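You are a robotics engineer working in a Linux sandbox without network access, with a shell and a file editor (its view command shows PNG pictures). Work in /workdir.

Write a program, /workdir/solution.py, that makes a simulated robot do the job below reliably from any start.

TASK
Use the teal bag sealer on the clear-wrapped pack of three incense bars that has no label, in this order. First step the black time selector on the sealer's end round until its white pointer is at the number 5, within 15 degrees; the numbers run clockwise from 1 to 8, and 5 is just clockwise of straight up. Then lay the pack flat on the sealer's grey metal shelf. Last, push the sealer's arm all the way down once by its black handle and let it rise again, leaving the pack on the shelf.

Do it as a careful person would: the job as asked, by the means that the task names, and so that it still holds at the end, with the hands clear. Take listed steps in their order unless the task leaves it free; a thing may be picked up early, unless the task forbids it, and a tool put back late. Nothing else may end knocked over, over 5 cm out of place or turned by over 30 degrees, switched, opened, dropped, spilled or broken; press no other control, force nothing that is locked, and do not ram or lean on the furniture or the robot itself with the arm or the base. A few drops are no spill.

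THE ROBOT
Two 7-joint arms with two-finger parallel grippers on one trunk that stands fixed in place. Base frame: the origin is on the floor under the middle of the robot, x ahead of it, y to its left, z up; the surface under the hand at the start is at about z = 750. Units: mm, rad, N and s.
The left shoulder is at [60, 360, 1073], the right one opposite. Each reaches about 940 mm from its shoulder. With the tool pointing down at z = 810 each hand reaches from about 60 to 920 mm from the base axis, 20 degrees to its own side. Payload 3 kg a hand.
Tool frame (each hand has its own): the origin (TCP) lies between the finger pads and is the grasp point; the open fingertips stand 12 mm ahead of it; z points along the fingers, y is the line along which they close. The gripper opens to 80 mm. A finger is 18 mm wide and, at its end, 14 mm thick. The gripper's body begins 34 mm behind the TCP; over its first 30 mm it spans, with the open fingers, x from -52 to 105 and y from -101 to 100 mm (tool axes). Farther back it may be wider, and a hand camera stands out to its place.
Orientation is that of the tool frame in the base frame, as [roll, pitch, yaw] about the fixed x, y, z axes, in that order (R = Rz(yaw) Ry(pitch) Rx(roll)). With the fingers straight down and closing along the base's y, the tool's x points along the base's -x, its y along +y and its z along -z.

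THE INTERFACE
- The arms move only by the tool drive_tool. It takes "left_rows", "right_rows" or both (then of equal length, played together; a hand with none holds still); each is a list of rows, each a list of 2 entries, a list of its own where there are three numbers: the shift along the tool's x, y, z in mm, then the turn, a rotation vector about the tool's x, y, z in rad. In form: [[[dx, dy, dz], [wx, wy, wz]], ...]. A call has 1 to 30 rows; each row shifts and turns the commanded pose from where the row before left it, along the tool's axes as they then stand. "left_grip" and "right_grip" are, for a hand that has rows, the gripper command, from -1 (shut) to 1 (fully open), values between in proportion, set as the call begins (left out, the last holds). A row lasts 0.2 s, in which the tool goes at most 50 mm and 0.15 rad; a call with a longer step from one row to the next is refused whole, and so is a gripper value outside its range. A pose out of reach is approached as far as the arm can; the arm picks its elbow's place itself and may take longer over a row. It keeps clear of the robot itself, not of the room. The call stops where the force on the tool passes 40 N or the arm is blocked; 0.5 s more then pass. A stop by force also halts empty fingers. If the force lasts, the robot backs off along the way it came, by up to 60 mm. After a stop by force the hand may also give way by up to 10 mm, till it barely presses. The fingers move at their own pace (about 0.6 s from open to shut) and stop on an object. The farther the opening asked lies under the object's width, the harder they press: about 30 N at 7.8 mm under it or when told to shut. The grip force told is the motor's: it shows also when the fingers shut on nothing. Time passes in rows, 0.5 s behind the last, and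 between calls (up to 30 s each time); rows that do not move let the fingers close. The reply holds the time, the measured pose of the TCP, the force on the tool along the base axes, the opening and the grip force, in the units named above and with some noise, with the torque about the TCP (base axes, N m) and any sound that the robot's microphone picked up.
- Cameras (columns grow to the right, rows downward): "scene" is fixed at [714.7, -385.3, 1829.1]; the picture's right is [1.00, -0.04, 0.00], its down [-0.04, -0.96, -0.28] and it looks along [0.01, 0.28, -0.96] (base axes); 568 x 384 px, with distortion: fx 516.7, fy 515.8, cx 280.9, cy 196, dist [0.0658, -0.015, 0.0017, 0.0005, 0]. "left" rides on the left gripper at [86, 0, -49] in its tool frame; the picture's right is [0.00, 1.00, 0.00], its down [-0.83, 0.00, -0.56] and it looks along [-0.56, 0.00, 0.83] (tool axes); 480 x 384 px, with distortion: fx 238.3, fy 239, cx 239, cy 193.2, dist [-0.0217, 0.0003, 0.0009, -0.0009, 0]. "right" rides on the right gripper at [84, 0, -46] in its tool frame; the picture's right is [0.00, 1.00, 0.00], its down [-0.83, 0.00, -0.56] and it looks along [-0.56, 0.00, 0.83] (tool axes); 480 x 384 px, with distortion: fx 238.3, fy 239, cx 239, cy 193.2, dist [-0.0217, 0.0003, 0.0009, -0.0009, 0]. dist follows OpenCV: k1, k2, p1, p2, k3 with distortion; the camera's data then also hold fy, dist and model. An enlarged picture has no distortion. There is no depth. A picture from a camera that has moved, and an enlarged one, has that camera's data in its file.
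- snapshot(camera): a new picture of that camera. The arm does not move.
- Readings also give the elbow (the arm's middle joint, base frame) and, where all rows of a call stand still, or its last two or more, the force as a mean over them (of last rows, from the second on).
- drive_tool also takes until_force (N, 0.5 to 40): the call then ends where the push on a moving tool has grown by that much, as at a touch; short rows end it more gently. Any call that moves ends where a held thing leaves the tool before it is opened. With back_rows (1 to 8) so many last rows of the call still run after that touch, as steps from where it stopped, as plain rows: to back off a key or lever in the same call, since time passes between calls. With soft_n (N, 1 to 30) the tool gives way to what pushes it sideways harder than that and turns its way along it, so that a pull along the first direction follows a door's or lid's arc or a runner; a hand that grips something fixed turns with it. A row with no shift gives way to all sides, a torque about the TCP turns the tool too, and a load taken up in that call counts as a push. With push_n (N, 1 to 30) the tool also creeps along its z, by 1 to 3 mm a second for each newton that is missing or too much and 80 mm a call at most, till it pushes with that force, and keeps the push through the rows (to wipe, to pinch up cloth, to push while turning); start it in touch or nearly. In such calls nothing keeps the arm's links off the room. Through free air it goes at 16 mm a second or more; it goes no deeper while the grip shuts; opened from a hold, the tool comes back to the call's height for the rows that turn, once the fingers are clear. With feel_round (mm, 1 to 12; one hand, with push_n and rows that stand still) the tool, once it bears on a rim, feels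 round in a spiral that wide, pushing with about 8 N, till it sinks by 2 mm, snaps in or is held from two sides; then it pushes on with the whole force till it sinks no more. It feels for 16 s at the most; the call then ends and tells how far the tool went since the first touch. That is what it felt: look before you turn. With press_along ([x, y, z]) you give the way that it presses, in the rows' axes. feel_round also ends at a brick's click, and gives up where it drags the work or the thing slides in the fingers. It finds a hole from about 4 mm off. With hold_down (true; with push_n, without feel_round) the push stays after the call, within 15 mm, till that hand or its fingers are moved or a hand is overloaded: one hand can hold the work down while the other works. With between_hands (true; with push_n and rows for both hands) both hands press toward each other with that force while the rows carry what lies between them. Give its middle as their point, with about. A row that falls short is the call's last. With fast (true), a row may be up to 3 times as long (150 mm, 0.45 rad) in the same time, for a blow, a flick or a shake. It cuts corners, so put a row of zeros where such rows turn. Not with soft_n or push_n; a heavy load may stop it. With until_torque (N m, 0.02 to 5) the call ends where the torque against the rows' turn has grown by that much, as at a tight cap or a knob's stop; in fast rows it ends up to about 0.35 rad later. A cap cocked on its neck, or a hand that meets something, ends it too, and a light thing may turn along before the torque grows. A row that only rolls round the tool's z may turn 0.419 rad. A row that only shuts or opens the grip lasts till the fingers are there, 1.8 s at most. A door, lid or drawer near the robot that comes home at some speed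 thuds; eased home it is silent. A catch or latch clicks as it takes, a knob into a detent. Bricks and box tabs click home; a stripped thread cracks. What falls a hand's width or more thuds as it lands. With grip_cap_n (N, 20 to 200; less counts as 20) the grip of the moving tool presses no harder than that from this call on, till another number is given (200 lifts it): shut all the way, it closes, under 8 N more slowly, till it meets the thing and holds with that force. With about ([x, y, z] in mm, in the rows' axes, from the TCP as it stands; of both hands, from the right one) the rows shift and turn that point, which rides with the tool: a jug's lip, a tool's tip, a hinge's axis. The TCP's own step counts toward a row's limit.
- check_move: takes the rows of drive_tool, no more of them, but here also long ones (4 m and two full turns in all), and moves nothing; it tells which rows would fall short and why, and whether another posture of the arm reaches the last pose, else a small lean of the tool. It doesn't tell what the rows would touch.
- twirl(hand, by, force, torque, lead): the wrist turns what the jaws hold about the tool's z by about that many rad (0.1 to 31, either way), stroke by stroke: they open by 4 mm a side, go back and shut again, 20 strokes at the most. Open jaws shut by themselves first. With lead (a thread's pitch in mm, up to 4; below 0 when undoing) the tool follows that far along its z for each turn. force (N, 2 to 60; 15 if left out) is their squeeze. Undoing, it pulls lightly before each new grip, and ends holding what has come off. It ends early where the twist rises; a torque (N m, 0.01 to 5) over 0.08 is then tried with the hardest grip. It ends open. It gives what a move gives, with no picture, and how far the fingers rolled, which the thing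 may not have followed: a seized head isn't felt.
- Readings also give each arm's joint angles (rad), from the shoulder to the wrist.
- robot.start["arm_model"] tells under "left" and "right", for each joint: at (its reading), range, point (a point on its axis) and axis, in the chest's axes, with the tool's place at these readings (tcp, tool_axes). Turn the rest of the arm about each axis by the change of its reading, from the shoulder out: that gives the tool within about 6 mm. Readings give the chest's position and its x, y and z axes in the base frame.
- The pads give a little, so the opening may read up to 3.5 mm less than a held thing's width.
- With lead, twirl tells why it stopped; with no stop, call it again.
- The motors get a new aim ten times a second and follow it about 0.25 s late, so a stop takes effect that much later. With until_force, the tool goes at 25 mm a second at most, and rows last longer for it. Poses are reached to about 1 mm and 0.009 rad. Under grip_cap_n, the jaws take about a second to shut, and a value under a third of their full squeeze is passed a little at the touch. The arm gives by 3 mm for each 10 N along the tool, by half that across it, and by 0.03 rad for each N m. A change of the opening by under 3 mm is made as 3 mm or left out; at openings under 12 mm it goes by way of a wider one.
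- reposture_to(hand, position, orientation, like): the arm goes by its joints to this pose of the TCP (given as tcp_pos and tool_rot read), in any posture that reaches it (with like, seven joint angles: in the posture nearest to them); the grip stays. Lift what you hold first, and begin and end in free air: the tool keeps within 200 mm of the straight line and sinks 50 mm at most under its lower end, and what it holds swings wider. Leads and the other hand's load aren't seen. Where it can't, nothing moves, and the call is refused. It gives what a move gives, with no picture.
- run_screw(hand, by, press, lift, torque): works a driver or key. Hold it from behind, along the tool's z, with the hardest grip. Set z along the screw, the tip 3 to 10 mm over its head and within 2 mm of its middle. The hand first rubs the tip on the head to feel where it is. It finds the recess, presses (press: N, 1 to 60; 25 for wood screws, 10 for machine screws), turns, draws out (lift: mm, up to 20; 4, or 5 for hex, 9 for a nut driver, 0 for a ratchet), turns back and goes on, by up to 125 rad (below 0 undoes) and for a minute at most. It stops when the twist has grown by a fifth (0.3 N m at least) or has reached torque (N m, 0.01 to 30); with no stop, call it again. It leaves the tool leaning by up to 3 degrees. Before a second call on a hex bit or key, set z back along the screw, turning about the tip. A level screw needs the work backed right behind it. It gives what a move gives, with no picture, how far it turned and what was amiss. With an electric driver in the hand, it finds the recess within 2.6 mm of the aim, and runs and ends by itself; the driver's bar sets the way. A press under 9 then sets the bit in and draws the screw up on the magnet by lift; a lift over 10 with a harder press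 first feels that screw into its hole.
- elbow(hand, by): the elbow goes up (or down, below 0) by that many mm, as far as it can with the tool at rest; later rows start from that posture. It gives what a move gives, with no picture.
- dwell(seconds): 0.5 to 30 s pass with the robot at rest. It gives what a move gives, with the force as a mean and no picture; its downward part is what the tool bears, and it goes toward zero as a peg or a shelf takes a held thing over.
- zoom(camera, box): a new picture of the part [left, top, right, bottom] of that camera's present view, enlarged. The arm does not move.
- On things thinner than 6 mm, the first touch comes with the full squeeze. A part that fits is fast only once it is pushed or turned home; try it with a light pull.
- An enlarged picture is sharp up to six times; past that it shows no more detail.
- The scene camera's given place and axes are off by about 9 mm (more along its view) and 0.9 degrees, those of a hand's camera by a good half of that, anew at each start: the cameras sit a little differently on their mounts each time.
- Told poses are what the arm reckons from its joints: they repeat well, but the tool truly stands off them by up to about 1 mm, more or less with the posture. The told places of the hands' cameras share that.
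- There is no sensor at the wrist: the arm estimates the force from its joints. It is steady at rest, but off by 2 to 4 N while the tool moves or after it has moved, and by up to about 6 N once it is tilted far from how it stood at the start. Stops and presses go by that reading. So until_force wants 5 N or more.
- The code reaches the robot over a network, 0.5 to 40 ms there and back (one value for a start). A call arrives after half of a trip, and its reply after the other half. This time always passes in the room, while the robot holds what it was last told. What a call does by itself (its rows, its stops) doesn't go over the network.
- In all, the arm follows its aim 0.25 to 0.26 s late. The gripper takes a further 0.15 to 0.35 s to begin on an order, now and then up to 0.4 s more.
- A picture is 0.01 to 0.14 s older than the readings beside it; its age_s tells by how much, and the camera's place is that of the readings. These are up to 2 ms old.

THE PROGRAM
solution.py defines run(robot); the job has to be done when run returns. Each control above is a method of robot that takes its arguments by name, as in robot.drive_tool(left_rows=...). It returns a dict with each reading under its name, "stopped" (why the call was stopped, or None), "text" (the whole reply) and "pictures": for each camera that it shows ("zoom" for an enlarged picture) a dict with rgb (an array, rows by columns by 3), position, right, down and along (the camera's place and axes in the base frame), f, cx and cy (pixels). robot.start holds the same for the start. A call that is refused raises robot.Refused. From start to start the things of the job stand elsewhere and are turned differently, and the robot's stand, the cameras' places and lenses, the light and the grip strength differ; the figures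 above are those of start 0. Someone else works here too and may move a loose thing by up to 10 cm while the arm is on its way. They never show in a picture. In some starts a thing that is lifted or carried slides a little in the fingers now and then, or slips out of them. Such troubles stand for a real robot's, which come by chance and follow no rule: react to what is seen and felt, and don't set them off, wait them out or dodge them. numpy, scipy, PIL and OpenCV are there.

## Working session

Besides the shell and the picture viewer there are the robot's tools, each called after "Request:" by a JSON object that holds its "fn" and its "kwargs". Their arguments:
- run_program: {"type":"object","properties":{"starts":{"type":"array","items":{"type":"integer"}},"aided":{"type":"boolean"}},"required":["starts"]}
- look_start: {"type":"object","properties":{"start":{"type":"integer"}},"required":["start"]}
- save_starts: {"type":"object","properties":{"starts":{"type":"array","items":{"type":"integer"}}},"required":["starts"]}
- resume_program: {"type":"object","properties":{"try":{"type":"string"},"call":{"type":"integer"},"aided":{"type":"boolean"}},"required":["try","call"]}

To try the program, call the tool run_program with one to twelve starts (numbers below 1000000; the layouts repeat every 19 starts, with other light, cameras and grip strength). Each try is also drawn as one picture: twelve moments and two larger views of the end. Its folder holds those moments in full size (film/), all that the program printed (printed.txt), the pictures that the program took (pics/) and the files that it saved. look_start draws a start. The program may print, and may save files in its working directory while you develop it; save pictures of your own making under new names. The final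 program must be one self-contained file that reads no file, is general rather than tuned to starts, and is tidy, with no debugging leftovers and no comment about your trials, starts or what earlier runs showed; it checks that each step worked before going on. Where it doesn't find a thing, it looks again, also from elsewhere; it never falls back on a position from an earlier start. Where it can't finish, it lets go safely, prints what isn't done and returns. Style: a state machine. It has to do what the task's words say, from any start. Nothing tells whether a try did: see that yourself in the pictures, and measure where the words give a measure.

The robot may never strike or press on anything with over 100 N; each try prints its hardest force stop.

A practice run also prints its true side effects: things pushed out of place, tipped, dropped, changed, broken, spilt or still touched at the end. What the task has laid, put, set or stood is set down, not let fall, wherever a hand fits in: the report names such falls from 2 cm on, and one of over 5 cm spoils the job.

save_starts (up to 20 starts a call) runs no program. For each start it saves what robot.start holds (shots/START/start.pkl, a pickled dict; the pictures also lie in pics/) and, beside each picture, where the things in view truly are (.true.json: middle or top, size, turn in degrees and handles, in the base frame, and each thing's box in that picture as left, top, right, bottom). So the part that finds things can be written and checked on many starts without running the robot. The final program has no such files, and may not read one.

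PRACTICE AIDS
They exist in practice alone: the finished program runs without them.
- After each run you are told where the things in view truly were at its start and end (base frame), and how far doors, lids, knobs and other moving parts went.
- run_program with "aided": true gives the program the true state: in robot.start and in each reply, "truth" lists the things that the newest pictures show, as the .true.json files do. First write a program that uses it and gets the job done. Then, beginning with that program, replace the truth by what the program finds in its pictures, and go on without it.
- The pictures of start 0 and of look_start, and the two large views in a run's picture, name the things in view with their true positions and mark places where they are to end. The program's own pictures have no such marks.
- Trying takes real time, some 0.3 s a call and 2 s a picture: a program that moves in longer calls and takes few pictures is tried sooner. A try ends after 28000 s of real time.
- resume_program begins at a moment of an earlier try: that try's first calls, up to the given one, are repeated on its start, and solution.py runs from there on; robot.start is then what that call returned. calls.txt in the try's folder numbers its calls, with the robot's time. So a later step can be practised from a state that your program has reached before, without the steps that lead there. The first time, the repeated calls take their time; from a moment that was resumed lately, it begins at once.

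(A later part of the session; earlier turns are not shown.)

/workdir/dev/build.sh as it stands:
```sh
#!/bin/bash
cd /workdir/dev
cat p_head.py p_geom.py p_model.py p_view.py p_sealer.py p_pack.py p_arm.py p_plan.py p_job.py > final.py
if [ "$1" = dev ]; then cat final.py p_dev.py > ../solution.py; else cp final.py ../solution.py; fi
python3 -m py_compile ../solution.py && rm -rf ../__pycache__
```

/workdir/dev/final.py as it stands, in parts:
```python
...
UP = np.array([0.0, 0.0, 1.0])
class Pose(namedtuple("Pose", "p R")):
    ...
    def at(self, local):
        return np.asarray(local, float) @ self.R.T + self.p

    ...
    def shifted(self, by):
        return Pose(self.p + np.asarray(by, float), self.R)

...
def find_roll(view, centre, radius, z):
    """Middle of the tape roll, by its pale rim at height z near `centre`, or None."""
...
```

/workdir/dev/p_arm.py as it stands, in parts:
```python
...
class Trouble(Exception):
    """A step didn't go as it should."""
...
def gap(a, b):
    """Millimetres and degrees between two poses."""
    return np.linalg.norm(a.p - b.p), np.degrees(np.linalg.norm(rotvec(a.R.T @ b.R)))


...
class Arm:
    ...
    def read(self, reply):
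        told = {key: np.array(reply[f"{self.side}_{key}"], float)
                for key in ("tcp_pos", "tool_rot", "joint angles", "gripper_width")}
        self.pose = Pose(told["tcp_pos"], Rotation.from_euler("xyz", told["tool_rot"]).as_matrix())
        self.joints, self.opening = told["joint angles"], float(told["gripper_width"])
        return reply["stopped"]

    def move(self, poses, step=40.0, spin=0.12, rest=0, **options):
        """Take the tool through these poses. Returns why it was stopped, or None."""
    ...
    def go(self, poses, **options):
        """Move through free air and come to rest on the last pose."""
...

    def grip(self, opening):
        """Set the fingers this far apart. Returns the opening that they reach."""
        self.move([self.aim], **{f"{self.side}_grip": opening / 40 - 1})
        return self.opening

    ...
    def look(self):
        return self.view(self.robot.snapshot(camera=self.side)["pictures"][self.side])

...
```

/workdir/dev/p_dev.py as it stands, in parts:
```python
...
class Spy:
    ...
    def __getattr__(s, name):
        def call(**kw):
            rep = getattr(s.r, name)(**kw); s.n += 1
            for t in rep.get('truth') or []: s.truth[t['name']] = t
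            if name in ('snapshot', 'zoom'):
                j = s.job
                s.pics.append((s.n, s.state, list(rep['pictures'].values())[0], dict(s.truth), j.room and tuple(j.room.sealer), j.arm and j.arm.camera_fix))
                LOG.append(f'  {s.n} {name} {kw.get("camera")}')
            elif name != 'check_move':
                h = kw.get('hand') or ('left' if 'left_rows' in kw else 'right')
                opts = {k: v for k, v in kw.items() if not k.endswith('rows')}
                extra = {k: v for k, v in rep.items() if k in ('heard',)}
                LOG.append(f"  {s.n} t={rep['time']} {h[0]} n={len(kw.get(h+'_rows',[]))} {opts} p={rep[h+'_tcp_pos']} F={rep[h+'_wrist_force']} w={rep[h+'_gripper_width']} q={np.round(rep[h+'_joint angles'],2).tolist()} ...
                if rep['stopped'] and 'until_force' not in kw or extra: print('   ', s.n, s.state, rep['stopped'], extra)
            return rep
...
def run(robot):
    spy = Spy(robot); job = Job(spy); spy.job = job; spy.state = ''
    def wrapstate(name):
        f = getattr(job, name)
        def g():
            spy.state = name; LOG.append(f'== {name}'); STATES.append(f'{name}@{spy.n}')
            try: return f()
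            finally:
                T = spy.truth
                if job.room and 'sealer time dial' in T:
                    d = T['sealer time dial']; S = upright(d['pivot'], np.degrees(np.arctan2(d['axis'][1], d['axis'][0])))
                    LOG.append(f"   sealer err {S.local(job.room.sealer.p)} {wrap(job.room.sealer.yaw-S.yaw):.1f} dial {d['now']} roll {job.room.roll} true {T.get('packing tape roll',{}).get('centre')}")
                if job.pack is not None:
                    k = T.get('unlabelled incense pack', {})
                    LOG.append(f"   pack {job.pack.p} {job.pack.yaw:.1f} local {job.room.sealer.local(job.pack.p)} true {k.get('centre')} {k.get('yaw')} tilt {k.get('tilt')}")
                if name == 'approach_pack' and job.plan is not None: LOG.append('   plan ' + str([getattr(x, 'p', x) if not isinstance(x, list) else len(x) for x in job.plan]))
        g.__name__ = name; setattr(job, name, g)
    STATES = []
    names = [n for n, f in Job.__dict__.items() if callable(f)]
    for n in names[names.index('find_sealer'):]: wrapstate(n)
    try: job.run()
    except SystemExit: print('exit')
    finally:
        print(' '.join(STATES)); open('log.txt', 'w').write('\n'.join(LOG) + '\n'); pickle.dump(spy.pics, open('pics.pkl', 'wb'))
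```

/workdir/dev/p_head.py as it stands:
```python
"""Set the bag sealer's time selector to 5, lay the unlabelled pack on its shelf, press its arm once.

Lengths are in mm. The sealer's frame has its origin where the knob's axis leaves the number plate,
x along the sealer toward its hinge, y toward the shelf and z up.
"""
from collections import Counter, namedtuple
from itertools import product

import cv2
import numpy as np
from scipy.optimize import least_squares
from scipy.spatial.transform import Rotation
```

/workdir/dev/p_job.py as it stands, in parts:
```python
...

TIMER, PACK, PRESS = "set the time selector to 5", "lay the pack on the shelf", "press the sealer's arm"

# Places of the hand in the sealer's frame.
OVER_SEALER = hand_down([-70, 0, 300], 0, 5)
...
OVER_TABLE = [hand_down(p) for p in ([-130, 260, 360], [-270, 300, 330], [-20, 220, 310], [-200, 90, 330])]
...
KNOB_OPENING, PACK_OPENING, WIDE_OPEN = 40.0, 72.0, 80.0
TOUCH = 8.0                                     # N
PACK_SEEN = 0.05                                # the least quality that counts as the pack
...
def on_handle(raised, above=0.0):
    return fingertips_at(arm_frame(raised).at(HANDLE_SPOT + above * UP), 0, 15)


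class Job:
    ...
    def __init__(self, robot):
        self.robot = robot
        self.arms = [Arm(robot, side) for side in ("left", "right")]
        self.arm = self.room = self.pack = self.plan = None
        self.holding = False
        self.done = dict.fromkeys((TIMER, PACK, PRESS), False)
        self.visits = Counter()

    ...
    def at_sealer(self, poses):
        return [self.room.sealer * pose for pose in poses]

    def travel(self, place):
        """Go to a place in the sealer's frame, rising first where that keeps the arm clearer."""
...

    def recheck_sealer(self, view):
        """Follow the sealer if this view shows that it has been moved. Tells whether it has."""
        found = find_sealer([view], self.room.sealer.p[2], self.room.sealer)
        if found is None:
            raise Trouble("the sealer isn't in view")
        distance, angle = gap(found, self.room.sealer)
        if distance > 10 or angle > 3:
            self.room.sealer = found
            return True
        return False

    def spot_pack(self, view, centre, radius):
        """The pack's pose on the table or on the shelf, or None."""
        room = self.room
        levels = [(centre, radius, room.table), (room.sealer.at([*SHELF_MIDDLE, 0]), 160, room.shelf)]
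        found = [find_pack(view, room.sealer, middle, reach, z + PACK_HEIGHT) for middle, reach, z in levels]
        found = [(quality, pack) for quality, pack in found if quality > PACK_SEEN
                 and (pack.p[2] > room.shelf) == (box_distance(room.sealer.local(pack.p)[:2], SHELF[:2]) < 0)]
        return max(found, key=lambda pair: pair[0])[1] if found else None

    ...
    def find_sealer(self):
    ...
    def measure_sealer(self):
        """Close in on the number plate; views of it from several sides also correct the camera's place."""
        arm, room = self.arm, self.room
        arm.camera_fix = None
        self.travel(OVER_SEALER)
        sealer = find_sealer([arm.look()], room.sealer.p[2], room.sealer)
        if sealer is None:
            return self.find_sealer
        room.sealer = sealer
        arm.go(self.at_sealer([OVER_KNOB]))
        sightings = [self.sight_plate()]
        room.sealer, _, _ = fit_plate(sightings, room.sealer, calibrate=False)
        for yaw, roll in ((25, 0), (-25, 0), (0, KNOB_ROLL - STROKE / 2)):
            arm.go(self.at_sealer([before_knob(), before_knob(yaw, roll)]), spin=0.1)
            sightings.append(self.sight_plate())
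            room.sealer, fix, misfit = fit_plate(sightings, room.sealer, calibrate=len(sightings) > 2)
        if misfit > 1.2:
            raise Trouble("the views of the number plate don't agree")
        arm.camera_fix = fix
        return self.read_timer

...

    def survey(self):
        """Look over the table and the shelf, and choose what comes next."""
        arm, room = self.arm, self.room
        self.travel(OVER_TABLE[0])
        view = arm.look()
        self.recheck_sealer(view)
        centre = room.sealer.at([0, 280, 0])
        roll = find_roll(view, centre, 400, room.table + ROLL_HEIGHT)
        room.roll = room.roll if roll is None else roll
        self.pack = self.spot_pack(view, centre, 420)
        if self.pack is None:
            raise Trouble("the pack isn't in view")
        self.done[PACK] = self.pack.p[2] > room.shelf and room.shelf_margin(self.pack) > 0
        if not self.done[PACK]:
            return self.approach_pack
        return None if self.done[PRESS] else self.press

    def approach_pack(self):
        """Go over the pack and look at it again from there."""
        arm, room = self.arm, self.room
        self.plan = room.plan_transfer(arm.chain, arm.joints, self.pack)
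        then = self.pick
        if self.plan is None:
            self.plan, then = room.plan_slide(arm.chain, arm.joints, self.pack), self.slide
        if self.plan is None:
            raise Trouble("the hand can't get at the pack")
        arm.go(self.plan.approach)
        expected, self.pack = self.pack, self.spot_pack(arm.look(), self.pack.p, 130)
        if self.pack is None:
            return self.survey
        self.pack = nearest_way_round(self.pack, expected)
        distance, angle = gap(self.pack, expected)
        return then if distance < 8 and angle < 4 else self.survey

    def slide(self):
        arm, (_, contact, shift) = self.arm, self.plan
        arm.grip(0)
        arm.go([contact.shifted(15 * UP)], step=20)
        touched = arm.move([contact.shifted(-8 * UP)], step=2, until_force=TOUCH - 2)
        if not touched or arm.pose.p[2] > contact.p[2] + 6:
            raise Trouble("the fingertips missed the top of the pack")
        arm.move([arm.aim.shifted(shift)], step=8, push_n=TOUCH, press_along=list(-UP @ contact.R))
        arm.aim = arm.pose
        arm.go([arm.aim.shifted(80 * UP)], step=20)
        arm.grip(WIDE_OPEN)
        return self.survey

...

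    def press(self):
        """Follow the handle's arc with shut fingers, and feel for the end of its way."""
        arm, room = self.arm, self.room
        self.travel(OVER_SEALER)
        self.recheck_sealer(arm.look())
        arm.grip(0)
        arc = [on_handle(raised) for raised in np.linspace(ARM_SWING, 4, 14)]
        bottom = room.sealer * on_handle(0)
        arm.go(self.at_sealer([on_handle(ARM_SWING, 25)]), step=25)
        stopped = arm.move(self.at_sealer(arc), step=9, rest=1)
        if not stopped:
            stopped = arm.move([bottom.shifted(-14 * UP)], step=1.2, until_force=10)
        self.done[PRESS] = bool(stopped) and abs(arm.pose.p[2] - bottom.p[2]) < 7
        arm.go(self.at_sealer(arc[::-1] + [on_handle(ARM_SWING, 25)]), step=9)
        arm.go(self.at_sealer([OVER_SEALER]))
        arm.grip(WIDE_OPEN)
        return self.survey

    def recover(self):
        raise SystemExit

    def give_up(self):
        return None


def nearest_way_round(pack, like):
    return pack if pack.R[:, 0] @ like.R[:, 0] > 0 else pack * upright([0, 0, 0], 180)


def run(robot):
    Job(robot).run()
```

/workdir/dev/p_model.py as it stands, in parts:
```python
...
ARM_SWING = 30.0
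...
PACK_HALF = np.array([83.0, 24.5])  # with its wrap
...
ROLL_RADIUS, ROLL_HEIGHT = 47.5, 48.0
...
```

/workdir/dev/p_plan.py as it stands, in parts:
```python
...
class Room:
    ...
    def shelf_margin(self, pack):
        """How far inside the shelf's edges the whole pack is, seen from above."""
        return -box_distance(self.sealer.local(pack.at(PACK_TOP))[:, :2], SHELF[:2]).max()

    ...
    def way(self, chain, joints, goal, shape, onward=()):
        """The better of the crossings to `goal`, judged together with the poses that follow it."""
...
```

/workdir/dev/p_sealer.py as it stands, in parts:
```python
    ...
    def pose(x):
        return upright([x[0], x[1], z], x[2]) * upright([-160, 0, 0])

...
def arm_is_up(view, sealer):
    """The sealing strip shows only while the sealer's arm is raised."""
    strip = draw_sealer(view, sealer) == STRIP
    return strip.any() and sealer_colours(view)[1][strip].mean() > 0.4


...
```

```bash
cd /workdir; sed -n '/== survey/,$p' runs/008_start6/log.txt | sed 's/the force on the tool changed.*got//' | cut -c1-260; grep -A22 "== press" runs/008_start3/log.txt | sed 's/the force on the tool changed.*got//'| cut -c1-200
```

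```text
== survey
  40 t=66.3 r n=10 {} p=[620.5, -51.9, 1145.7] F=[-0.6, -0.7, 2.4] w=80.0 q=[0.35, 0.26, 0.17, 1.54, -0.04, 1.34, 0.53] el=[ 204. -292. 1358.]  
  41 t=67.5 r n=3 {} p=[621.3, -50.4, 1145.3] F=[-1.6, -0.6, 2.3] w=80.0 q=[0.36, 0.26, 0.17, 1.54, -0.05, 1.35, 0.54] el=[ 205. -291. 1357.]  
  42 snapshot right
   sealer err [1.6 0.5 1.7] -0.1 dial 157.3 roll [589.3 129.5] true [587.0, 129.0, 774.0]
   pack [738.2  79.5 763.7] 127.4 local [-13.4 390.  -21. ] true [740.0, 81.0, 756.0] 37.0 tilt 0
== approach_pack
  43 t=72.4 r n=11 {} p=[743.5, 82.5, 857.4] F=[0.0, -1.3, 2.2] w=80.0 q=[0.45, 1.03, 0.2, 1.08, -0.23, 0.84, 0.1] el=[ 335. -209. 1165.]  
  44 snapshot right
   sealer err [1.6 0.5 1.7] -0.1 dial 157.3 roll [589.3 129.5] true [587.0, 129.0, 774.0]
   pack [737.7  80.5 763.7] 127.6 local [-13.8 390.9 -21. ] true [740.0, 81.0, 756.0] 37.0 tilt 0
   plan [1, array([743.1,  82.7, 777.2]), array([-17.5, -30.3,   0. ])]
== slide
  45 t=74.4 r n=1 {'right_grip': -1.0} p=[743.5, 82.5, 857.6] F=[0.0, -1.3, 2.1] w=0.0 q=[0.45, 1.03, 0.2, 1.08, -0.23, 0.84, 0.1] el=[ 335. -209. 1165.]  
  46 t=76.1 r n=6 {} p=[743.7, 82.0, 792.9] F=[-0.7, -0.9, 2.8] w=0.0 q=[0.46, 1.16, 0.19, 1.02, -0.24, 0.77, 0.1] el=[ 341. -203. 1125.]  
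  47 t=79.2 r n=12 {'until_force': 6.0} p=[744.9, 82.9, 775.8] F=[-0.7, -0.9, 0.8] w=0.0 q=[0.47, 1.21, 0.18, 0.98, -0.24, 0.76, 0.1] el=[ 342. -200. 1110.] stopped in row 12 (right hand):  
  48 t=80.7 r n=5 {'push_n': 8.0, 'press_along': [np.float64(0.20791169081775931), np.float64(0.0), np.float64(0.9781476007338057)]} p=[727.1, 53.6, 775.6] F=[2.2, 2.1, 8.2] w=0.0 q=[0.42, 1.07, 0.18, 1.25, -0.25, 0.63, 0.1] el=[ 342. -217. 1155.]  
  49 t=82.5 r n=6 {} p=[726.6, 51.3, 851.7] F=[-0.5, -0.5, 2.2] w=0.0 q=[0.4, 0.92, 0.2, 1.32, -0.23, 0.72, 0.09] el=[ 329. -227. 1202.]  
  50 t=83.6 r n=3 {} p=[727.3, 54.1, 854.8] F=[-0.4, -2.0, 2.2] w=0.0 q=[0.41, 0.92, 0.2, 1.31, -0.23, 0.73, 0.1] el=[ 329. -226. 1201.]  
  51 t=85.1 r n=1 {'right_grip': 1.0} p=[727.3, 54.0, 854.7] F=[-0.4, -2.1, 2.2] w=79.8 q=[0.41, 0.92, 0.2, 1.31, -0.23, 0.73, 0.1] el=[ 329. -226. 1201.]  
   sealer err [1.6 0.5 1.7] -0.1 dial 157.3 roll [589.3 129.5] true [587.0, 129.0, 774.0]
   pack [737.7  80.5 763.7] 127.6 local [-13.8 390.9 -21. ] true [723.0, 53.0, 756.0] 37.0 tilt 0
== survey
  52 t=88.0 r n=12 {} p=[622.2, -49.6, 1144.4] F=[-0.9, -0.4, 2.0] w=79.8 q=[0.36, 0.26, 0.16, 1.53, -0.04, 1.35, 0.53] el=[ 206. -290. 1357.]  
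  53 snapshot right
   sealer err [1.6 0.5 1.7] -0.1 dial 157.3 roll [589.3 129.5] true [587.0, 129.0, 774.0]
   pack [721.8  51.6 763.7] 127.2 local [-29.7 362.  -21. ] true [723.0, 53.0, 756.0] 37.0 tilt 0
== approach_pack
  54 t=94.3 r n=11 {} p=[721.7, 51.9, 857.8] F=[-1.6, -1.9, 3.0] w=79.8 q=[0.55, 1.03, 0.02, 1.01, -0.01, 1.11, 1.48] el=[ 327. -196. 1166.]  
  55 snapshot right
   sealer err [1.6 0.5 1.7] -0.1 dial 157.3 roll [589.3 129.5] true [587.0, 129.0, 774.0]
   pack [722.6  54.2 763.7] 127.4 local [-28.9 364.6 -21. ] true [723.0, 53.0, 756.0] 37.0 tilt 0
   plan [1, array([ 0. , -0. ,  2.5]), array([ 0.,  0., 92.]), 1, array([ 826. , -173.7,  825.7])]
== pick
  56 t=95.5 r n=1 {'right_grip': 0.8} p=[721.6, 51.8, 858.1] F=[-1.3, -1.6, 2.9] w=71.8 q=[0.55, 1.03, 0.02, 1.02, -0.01, 1.11, 1.48] el=[ 327. -196. 1166.]  
  57 t=96.6 r n=3 {} p=[722.8, 53.8, 858.0] F=[-0.8, -2.5, 3.5] w=71.8 q=[0.55, 1.04, 0.02, 1.0, -0.01, 1.12, 1.48] el=[ 327. -195. 1163.]  
  58 t=100.3 r n=16 {'until_force': 8.0} p=[723.1, 54.5, 778.3] F=[-0.5, 0.8, 2.1] w=71.8 q=[0.55, 1.19, 0.01, 0.93, -0.01, 1.03, 1.48] el=[ 335. -189. 1114.]  
  59 t=102.3 r n=7 {'until_force': 8.0} p=[722.9, 54.0, 766.1] F=[-0.8, 0.2, 0.2] w=71.8 q=[0.55, 1.22, 0.01, 0.91, -0.01, 1.02, 1.48] el=[ 336. -189. 1105.]  
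  60 t=103.9 r n=1 {'right_grip': -1.0} p=[723.0, 54.0, 766.2] F=[-0.6, 0.2, 0.3] w=48.3 q=[0.55, 1.22, 0.01, 0.91, -0.01, 1.02, 1.48] el=[ 336. -189. 1105.]  
   sealer err [1.6 0.5 1.7] -0.1 dial 157.3 roll [589.3 129.5] true [587.0, 129.0, 774.0]
   pack [722.6  54.2 763.7] 127.4 local [-28.9 364.6 -21. ] true [724.0, 53.0, 756.0] 37.0 tilt 0
== carry
  61 t=106.2 r n=9 {} p=[722.9, 54.3, 857.5] F=[0.0, -0.5, 1.0] w=48.3 q=[0.55, 1.04, 0.01, 0.99, -0.01, 1.12, 1.48] el=[ 327. -194. 1162.]  
  62 t=109.3 r n=13 {} p=[826.2, -173.1, 857.2] F=[-0.7, 0.4, -0.2] w=48.3 q=[0.3, 1.08, -0.13, 0.93, 0.12, 1.14, 1.76] el=[ 366. -274. 1150.]  
   sealer err [1.6 0.5 1.7] -0.1 dial 157.3 roll [589.3 129.5] true [587.0, 129.0, 774.0]
   pack [722.6  54.2 763.7] 127.4 local [-28.9 364.6 -21. ] true [826.0, -175.0, 847.0] 0.0 tilt 0
== lay_down
  63 t=110.9 r n=5 {'until_force': 8.0} p=[826.3, -173.3, 837.2] F=[-0.8, 1.2, 0.8] w=48.3 q=[0.3, 1.11, -0.12, 0.92, 0.12, 1.11, 1.76] el=[ 368. -274. 1139.]  
  64 t=113.8 r n=11 {'until_force': 6.0} p=[826.6, -173.5, 828.4] F=[-0.6, 0.5, 3.0] w=48.3 q=[0.3, 1.13, -0.12, 0.91, 0.13, 1.1, 1.76] el=[ 369. -274. 1134.] stopped in row 11 (right hand):  
  65 t=114.9 r n=1 {'right_grip': 0.8} p=[826.6, -173.5, 828.4] F=[-0.4, 0.8, 2.6] w=72.4 q=[0.3, 1.13, -0.12, 0.91, 0.13, 1.1, 1.76] el=[ 369. -274. 1134.]  
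  66 t=116.8 r n=7 {} p=[826.5, -173.1, 898.1] F=[-1.3, -0.9, 1.1] w=72.4 q=[0.31, 1.03, -0.13, 0.92, 0.12, 1.2, 1.77] el=[ 361. -276. 1166.]  
  67 t=117.7 r n=1 {'right_grip': 1.0} p=[826.4, -172.8, 898.3] F=[-0.8, -0.6, 2.1] w=80.0 q=[0.3, 1.03, -0.13, 0.9, 0.12, 1.22, 1.77] el=[ 362. -276. 1164.]  
   sealer err [1.6 0.5 1.7] -0.1 dial 157.3 roll [589.3 129.5] true [587.0, 129.0, 774.0]
   pack [722.6  54.2 763.7] 127.4 local [-28.9 364.6 -21. ] true [826.0, -175.0, 818.0] 0.0 tilt 0
== survey
  68 t=121.7 r n=17 {} p=[622.4, -49.2, 1145.3] F=[2.5, -1.1, 2.4] w=80.0 q=[0.38, 0.27, 0.14, 1.52, -0.03, 1.36, 0.53] el=[ 207. -288. 1356.]  
  69 snapshot right
   sealer err [1.6 0.5 1.7] -0.1 dial 157.3 roll [589.3 129.5] true [587.0, 129.0, 774.0]
   pack [ 824.5 -175.4  825.7] 89.8 local [ 73.5 135.3  41. ] true [826.0, -175.0, 818.0] 0.0 tilt 0
== press
  70 t=126.1 r n=10 {} p=[681.4, -309.3, 1085.4] F=[-1.2, -0.7, 2.0] w=80.0 q=[0.11, 0.17, -0.03, 1.83, -0.0, 1.06, 0.09] el=[ 195. -347. 1370.]  
  71 snapshot right
  72 t=128.3 r n=1 {'right_grip': -1.0} p=[681.4, -309.0, 1085.3] F=[-1.3, -0.7, 2.0] w=0.0 q=[0.11, 0.17, -0.03, 1.83, -0.0, 1.06, 0.09] el=[ 195. -347. 1370.]  
  73 t=130.9 r n=10 {} p=[862.0, -309.5, 1017.0] F=[0.2, -2.2, 2.2] w=0.0 q=[0.09, 0.75, -0.03, 1.16, 0.0, 0.97, 0.07] el=[ 336. -338. 1247.]  
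  74 t=134.8 r n=17 {} p=[804.4, -310.0, 896.0] F=[-0.5, -1.7, 9.2] w=0.0 q=[0.1, 0.69, -0.04, 1.6, -0.0, 0.59, 0.08] el=[ 324. -337. 1264.]  
  75 t=140.6 r n=27 {'until_force': 10} p=[801.2, -309.9, 876.1] F=[0.4, -1.8, 8.9] w=0.0 q=[0.1, 0.72, -0.03, 1.61, -0.01, 0.56, 0.08] el=[ 328. -336. 1257.] stopped in row 26 (right hand):  {'heard': 'thud'}
  76 t=145.1 r n=20 {} p=[862.1, -311.6, 1012.5] F=[-1.1, -1.7, 2.1] w=0.0 q=[0.08, 0.76, -0.03, 1.17, 0.0, 0.96, 0.07] el=[ 336. -340. 1246.]  
  77 t=146.2 r n=3 {} p=[861.9, -310.7, 1017.3] F=[-0.9, -1.7, -0.2] w=0.0 q=[0.08, 0.75, -0.03, 1.16, 0.0, 0.97, 0.06] el=[ 336. -340. 1247.]  
  78 t=148.2 r n=7 {} p=[680.5, -310.6, 1084.4] F=[-0.6, -1.1, 1.5] w=0.0 q=[0.1, 0.17, -0.02, 1.84, -0.0, 1.05, 0.08] el=[ 194. -348. 1371.]  
  79 t=149.5 r n=1 {'right_grip': 1.0} p=[680.5, -310.5, 1084.4] F=[-0.6, -1.2, 1.6] w=80.0 q=[0.1, 0.17, -0.02, 1.84, -0.0, 1.05, 0.08] el=[ 194. -348. 1371.]  
   sealer err [1.6 0.5 1.7] -0.1 dial 157.3 roll [589.3 129.5] true [587.0, 129.0, 774.0]
   pack [ 824.5 -175.4  825.7] 89.8 local [ 73.5 135.3  41. ] true [826.0, -175.0, 818.0] 0.0 tilt 0
== survey
  80 t=152.0 r n=10 {} p=[620.1, -51.6, 1144.9] F=[0.6, 0.0, 3.3] w=80.0 q=[0.36, 0.25, 0.16, 1.55, -0.04, 1.34, 0.53] el=[ 202. -292. 1359.]  
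  81 t=153.2 r n=3 {} p=[621.5, -49.8, 1145.0] F=[-0.1, -0.3, 2.4] w=80.0 q=[0.36, 0.26, 0.16, 1.53, -0.04, 1.35, 0.53] el=[ 206. -290. 1357.]  
  82 snapshot right
   sealer err [1.6 0.5 1.7] -0.1 dial 157.3 roll [589.3 129.5] true [587.0, 129.0, 774.0]
   pack [ 824.6 -175.3  825.7] 89.8 local [ 73.6 135.4  41. ] true [826.0, -175.0, 818.0] 0.0 tilt 0
== press
  59 t=104.4 r n=10 {} p=[580.1, -310.6, 1083.4] F=[-0.1, 0.1, 0.6] w=80.0 q=[0.09, -0.13, 0.0, 2.21, -0.01, 0.98, 0.1] el=[ 101. -356. 1397.]  
  60 snapshot right
  61 t=106.3 r n=1 {'right_grip': -1.0} p=[580.1, -310.4, 1083.6] F=[-0.1, 0.2, 0.7] w=0.0 q=[0.09, -0.13, 0.0, 2.21, -0.01, 0.98, 0.1] el=[ 101. -356. 1397.]  
  62 t=108.8 r n=10 {} p=[760.7, -309.4, 1015.3] F=[-0.5, 0.3, 0.6] w=0.0 q=[0.08, 0.4, -0.01, 1.75, -0.02, 0.74, 0.08] el=[ 257. -345. 1333.]  
  63 t=109.9 r n=3 {} p=[761.5, -310.6, 1017.3] F=[-0.5, 1.0, 0.4] w=0.0 q=[0.08, 0.39, -0.01, 1.75, -0.02, 0.73, 0.08] el=[ 256. -345. 1334.]  
  64 t=113.8 r n=17 {} p=[703.9, -310.4, 894.0] F=[1.2, -0.6, 9.6] w=0.0 q=[0.09, 0.43, -0.01, 2.05, -0.04, 0.39, 0.11] el=[ 267. -342. 1325.]  
  65 t=119.3 r n=27 {'until_force': 10} p=[701.7, -310.4, 875.2] F=[0.8, -0.6, 8.8] w=0.0 q=[0.09, 0.47, -0.01, 2.06, -0.04, 0.35, 0.11] el=[ 275. -342. 1318.] stopped in row 25 (right hand):  {'heard
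  66 t=123.8 r n=20 {} p=[761.2, -310.1, 1013.1] F=[0.2, 0.7, -0.5] w=0.0 q=[0.08, 0.4, -0.01, 1.76, -0.02, 0.72, 0.09] el=[ 258. -344. 1332.]  
  67 t=124.9 r n=3 {} p=[761.2, -310.0, 1017.3] F=[0.3, -0.1, -0.6] w=0.0 q=[0.08, 0.39, -0.01, 1.75, -0.02, 0.73, 0.08] el=[ 256. -345. 1333.]  
  68 t=126.9 r n=7 {} p=[580.5, -310.8, 1084.7] F=[0.8, 0.3, 0.3] w=0.0 q=[0.09, -0.13, 0.0, 2.2, -0.01, 0.98, 0.1] el=[ 101. -356. 1397.]  
  69 t=128.4 r n=1 {'right_grip': 1.0} p=[580.6, -310.9, 1084.7] F=[0.9, 0.2, 0.2] w=80.0 q=[0.09, -0.13, 0.0, 2.2, -0.01, 0.98, 0.1] el=[ 101. -356. 1397.]  
   sealer err [0.3 0.6 1.3] 0.2 dial 155.1 roll [487.3 129.6] true [487.0, 129.0, 774.0]
   pack [ 784.3 -170.7  825.3] 29.9 local [134.5 139.1  41. ] true [784.0, -173.0, 818.0] -60.0 tilt 0
== survey
  70 t=130.9 r n=10 {} p=[519.4, -51.3, 1144.6] F=[0.3, -1.1, 0.1] w=80.0 q=[0.31, -0.02, 0.28, 1.9, 0.0, 1.26, 0.58] el=[ 122. -316. 1391.]  
  71 snapshot right
   sealer err [0.3 0.6 1.3] 0.2 dial 155.1 roll [487.3 129.6] true [487.0, 129.0, 774.0]
   pack [ 784.4 -170.7  825.3] 29.7 local [134.6 139.1  41. ] true [784.0, -173.0, 818.0] -60.0 tilt 0
```

View /workdir/runs/008_start6/film.png

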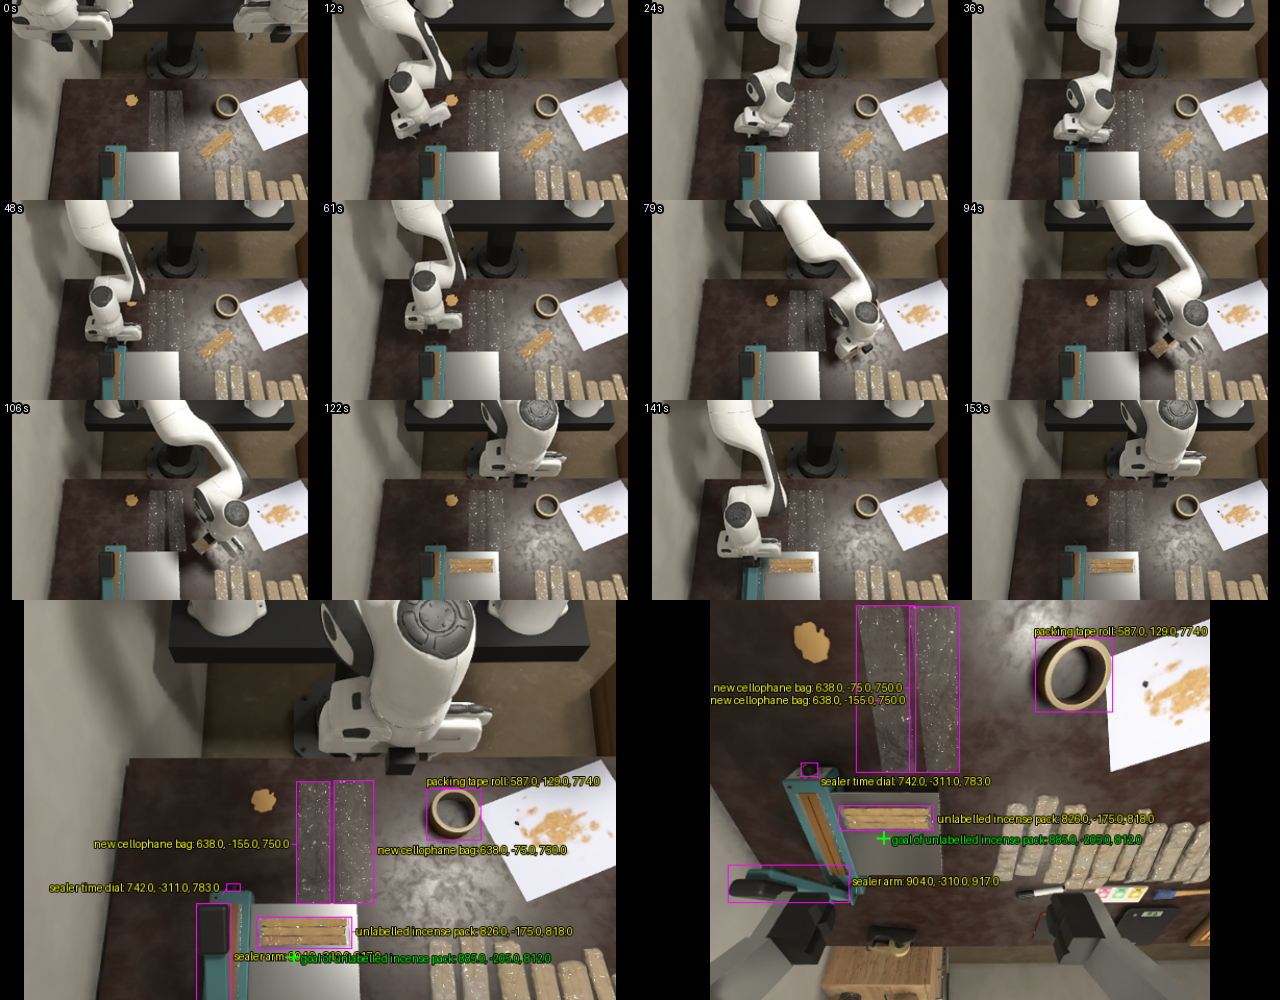

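```bash
cd /workdir/dev; python3 - <<'E'
s=open('p_arm.py').read()
s=s.replace('''("tcp_pos", "tool_rot", "joint angles", "gripper_width")}''','''("tcp_pos", "tool_rot", "joint angles", "gripper_width", "wrist_force")}''')
s=s.replace('''        self.joints, self.opening = told["joint angles"], float(told["gripper_width"])
''','''        self.joints, self.opening, self.force = told["joint angles"], float(told["gripper_width"]), told["wrist_force"]
''')
s=s.replace('''    def grip(self, opening):''','''    def bear_down(self, force, shift, step=8.0, rest=0):
        """Push straight down with this force while the tool shifts, or rests."""
        self.move([self.aim.shifted(shift)], step, rest=rest, push_n=force, press_along=(-UP @ self.aim.R).tolist())
        self.aim = self.pose

    def grip(self, opening):''')
open('p_arm.py','w').write(s)

s=open('p_job.py').read()
a=s.index('    def recheck_sealer');b=s.index('    def spot_pack')
s=s[:a]+'''    def moved_sealer(self, view):
        """The sealer's new pose if this view shows it elsewhere than thought, else None."""
        found = find_sealer([view], self.room.sealer.p[2], self.room.sealer)
        if found is None:
            raise Trouble("the sealer isn't in view")
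        distance, angle = gap(found, self.room.sealer)
        return found if distance > 10 or angle > 3 else None

    def go_over_sealer(self):
        """Come to rest over the sealer's end, following it if it has been moved."""
        for _ in range(3):
            self.travel(OVER_SEALER)
            moved = self.moved_sealer(self.arm.look())
            if moved is None:
                return
            self.room.sealer = moved
        raise Trouble("the views of the sealer don't agree")

'''+s[b:]
s=s.replace('''        self.travel(OVER_SEALER)
        sealer = find_sealer([arm.look()], room.sealer.p[2], room.sealer)
        if sealer is None:
            return self.find_sealer
        room.sealer = sealer
''','''        self.go_over_sealer()
''')
a=s.index('    def survey');b=s.index('    def approach_pack')
s=s[:a]+'''    def survey(self):
        """Look over the table and the shelf, and choose what comes next."""
        arm, room = self.arm, self.room
        for place in OVER_TABLE:
            self.travel(place)
            view = arm.look()
            if place is OVER_TABLE[0] and self.moved_sealer(view):
                self.go_over_sealer()
                self.travel(place)
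                view = arm.look()
            centre = room.sealer.at([0, 260, 0])
            roll = find_roll(view, centre, 400, room.table + ROLL_HEIGHT)
            room.roll = room.roll if roll is None else roll
            self.pack = self.spot_pack(view, centre, 440)
            if self.pack is not None:
                break
        self.done[PACK] = self.pack is not None and self.pack.p[2] > room.shelf and room.shelf_margin(self.pack) > 0
        if self.pack is None:
            raise Trouble("the pack is nowhere to be seen")
        if not self.done[PACK]:
            return self.approach_pack
        return None if self.done[PRESS] else self.press

'''+s[b:]
s=s.replace('''        arm.move([arm.aim.shifted(shift)], step=8, push_n=TOUCH, press_along=list(-UP @ contact.R))
        arm.aim = arm.pose
''','''        arm.bear_down(TOUCH, shift)
''')
a=s.index('    def press(self)');b=s.index('def nearest_way_round')
s=s[:a]+'''    def press(self):
        """Follow the handle's arc with shut fingers, and push firmly at the end of its way."""
        arm, room = self.arm, self.room
        self.go_over_sealer()
        arm.grip(0)
        ready = self.at_sealer([on_handle(ARM_SWING, 30)])
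        arc = self.at_sealer(map(on_handle, np.linspace(ARM_SWING, 3, 14)))
        arm.go(ready, step=25)
        unloaded = arm.force[2]
        if not arm.move(arc, step=9):
            arm.bear_down(SEALING_FORCE, 0 * UP, rest=12)
        short = arm.pose.p[2] - (room.sealer * on_handle(0)).p[2]
        self.done[PRESS] = abs(short) < 8 and arm.force[2] - unloaded > 0.6 * SEALING_FORCE
        arm.go(arc[::-1] + ready, step=9)
        arm.go(self.at_sealer([OVER_SEALER]))
        arm.grip(WIDE_OPEN)
        self.done[RISE] = self.done[PRESS] and arm_is_up(arm.look(), room.sealer)
        return self.survey

    def recover(self):
        self.let_go()
        return self.survey if self.done[TIMER] else self.measure_sealer

    def give_up(self):
        self.let_go()

    def let_go(self):
        """Set down what is held, open the fingers and draw the hand back."""
        arm = self.arm
        if arm is None:
            return
        arm.aim = arm.pose
        if self.holding and arm.opening > PACK_HALF[1]:
            arm.move([arm.aim.shifted((self.room.table - arm.aim.p[2]) * UP)], step=3, until_force=TOUCH)
        self.holding = False
        if arm.opening > 5:
            arm.grip(min(arm.opening + 20, WIDE_OPEN))
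        arm.move([arm.aim.shifted(-60 * arm.aim.R[:, 2])], step=15, until_force=2 * TOUCH)
        arm.grip(WIDE_OPEN)


'''+s[b:]
s=s.replace('''TIMER, PACK, PRESS = "set the time selector to 5", "lay the pack on the shelf", "press the sealer's arm"
''','''STEPS = TIMER, PACK, PRESS, RISE = ("set the time selector to 5", "lay the pack on the shelf",
                                    "push the sealer's arm down", "let the sealer's arm rise")
''').replace("dict.fromkeys((TIMER, PACK, PRESS), False)","dict.fromkeys(STEPS, False)")
s=s.replace("TOUCH = 8.0                                     # N","TOUCH, SEALING_FORCE = 8.0, 24.0                    # N")
open('p_job.py','w').write(s)
s=open('p_dev.py').read()
s=s.replace("""{rep['stopped'] or ''} {extra""","""{(rep['stopped'] or '').replace('the force on the tool changed by as much as was asked; the commanded pose now lies on the row','TOUCH').replace(chr(39)+'s line, as far along as the tool got','')} {extra""")
s=s.replace("if rep['stopped'] and 'until_force' not in kw or extra: print","if rep['stopped'] and 'until_force' not in kw or extra and s.state != 'press': print")
s=s.replace("for n in names[names.index('find_sealer'):]: wrapstate(n)","for n in names[names.index('find_sealer'):names.index('let_go')]: wrapstate(n)")
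open('p_dev.py','w').write(s)
E
./build.sh dev
```

```text
(no output)
```

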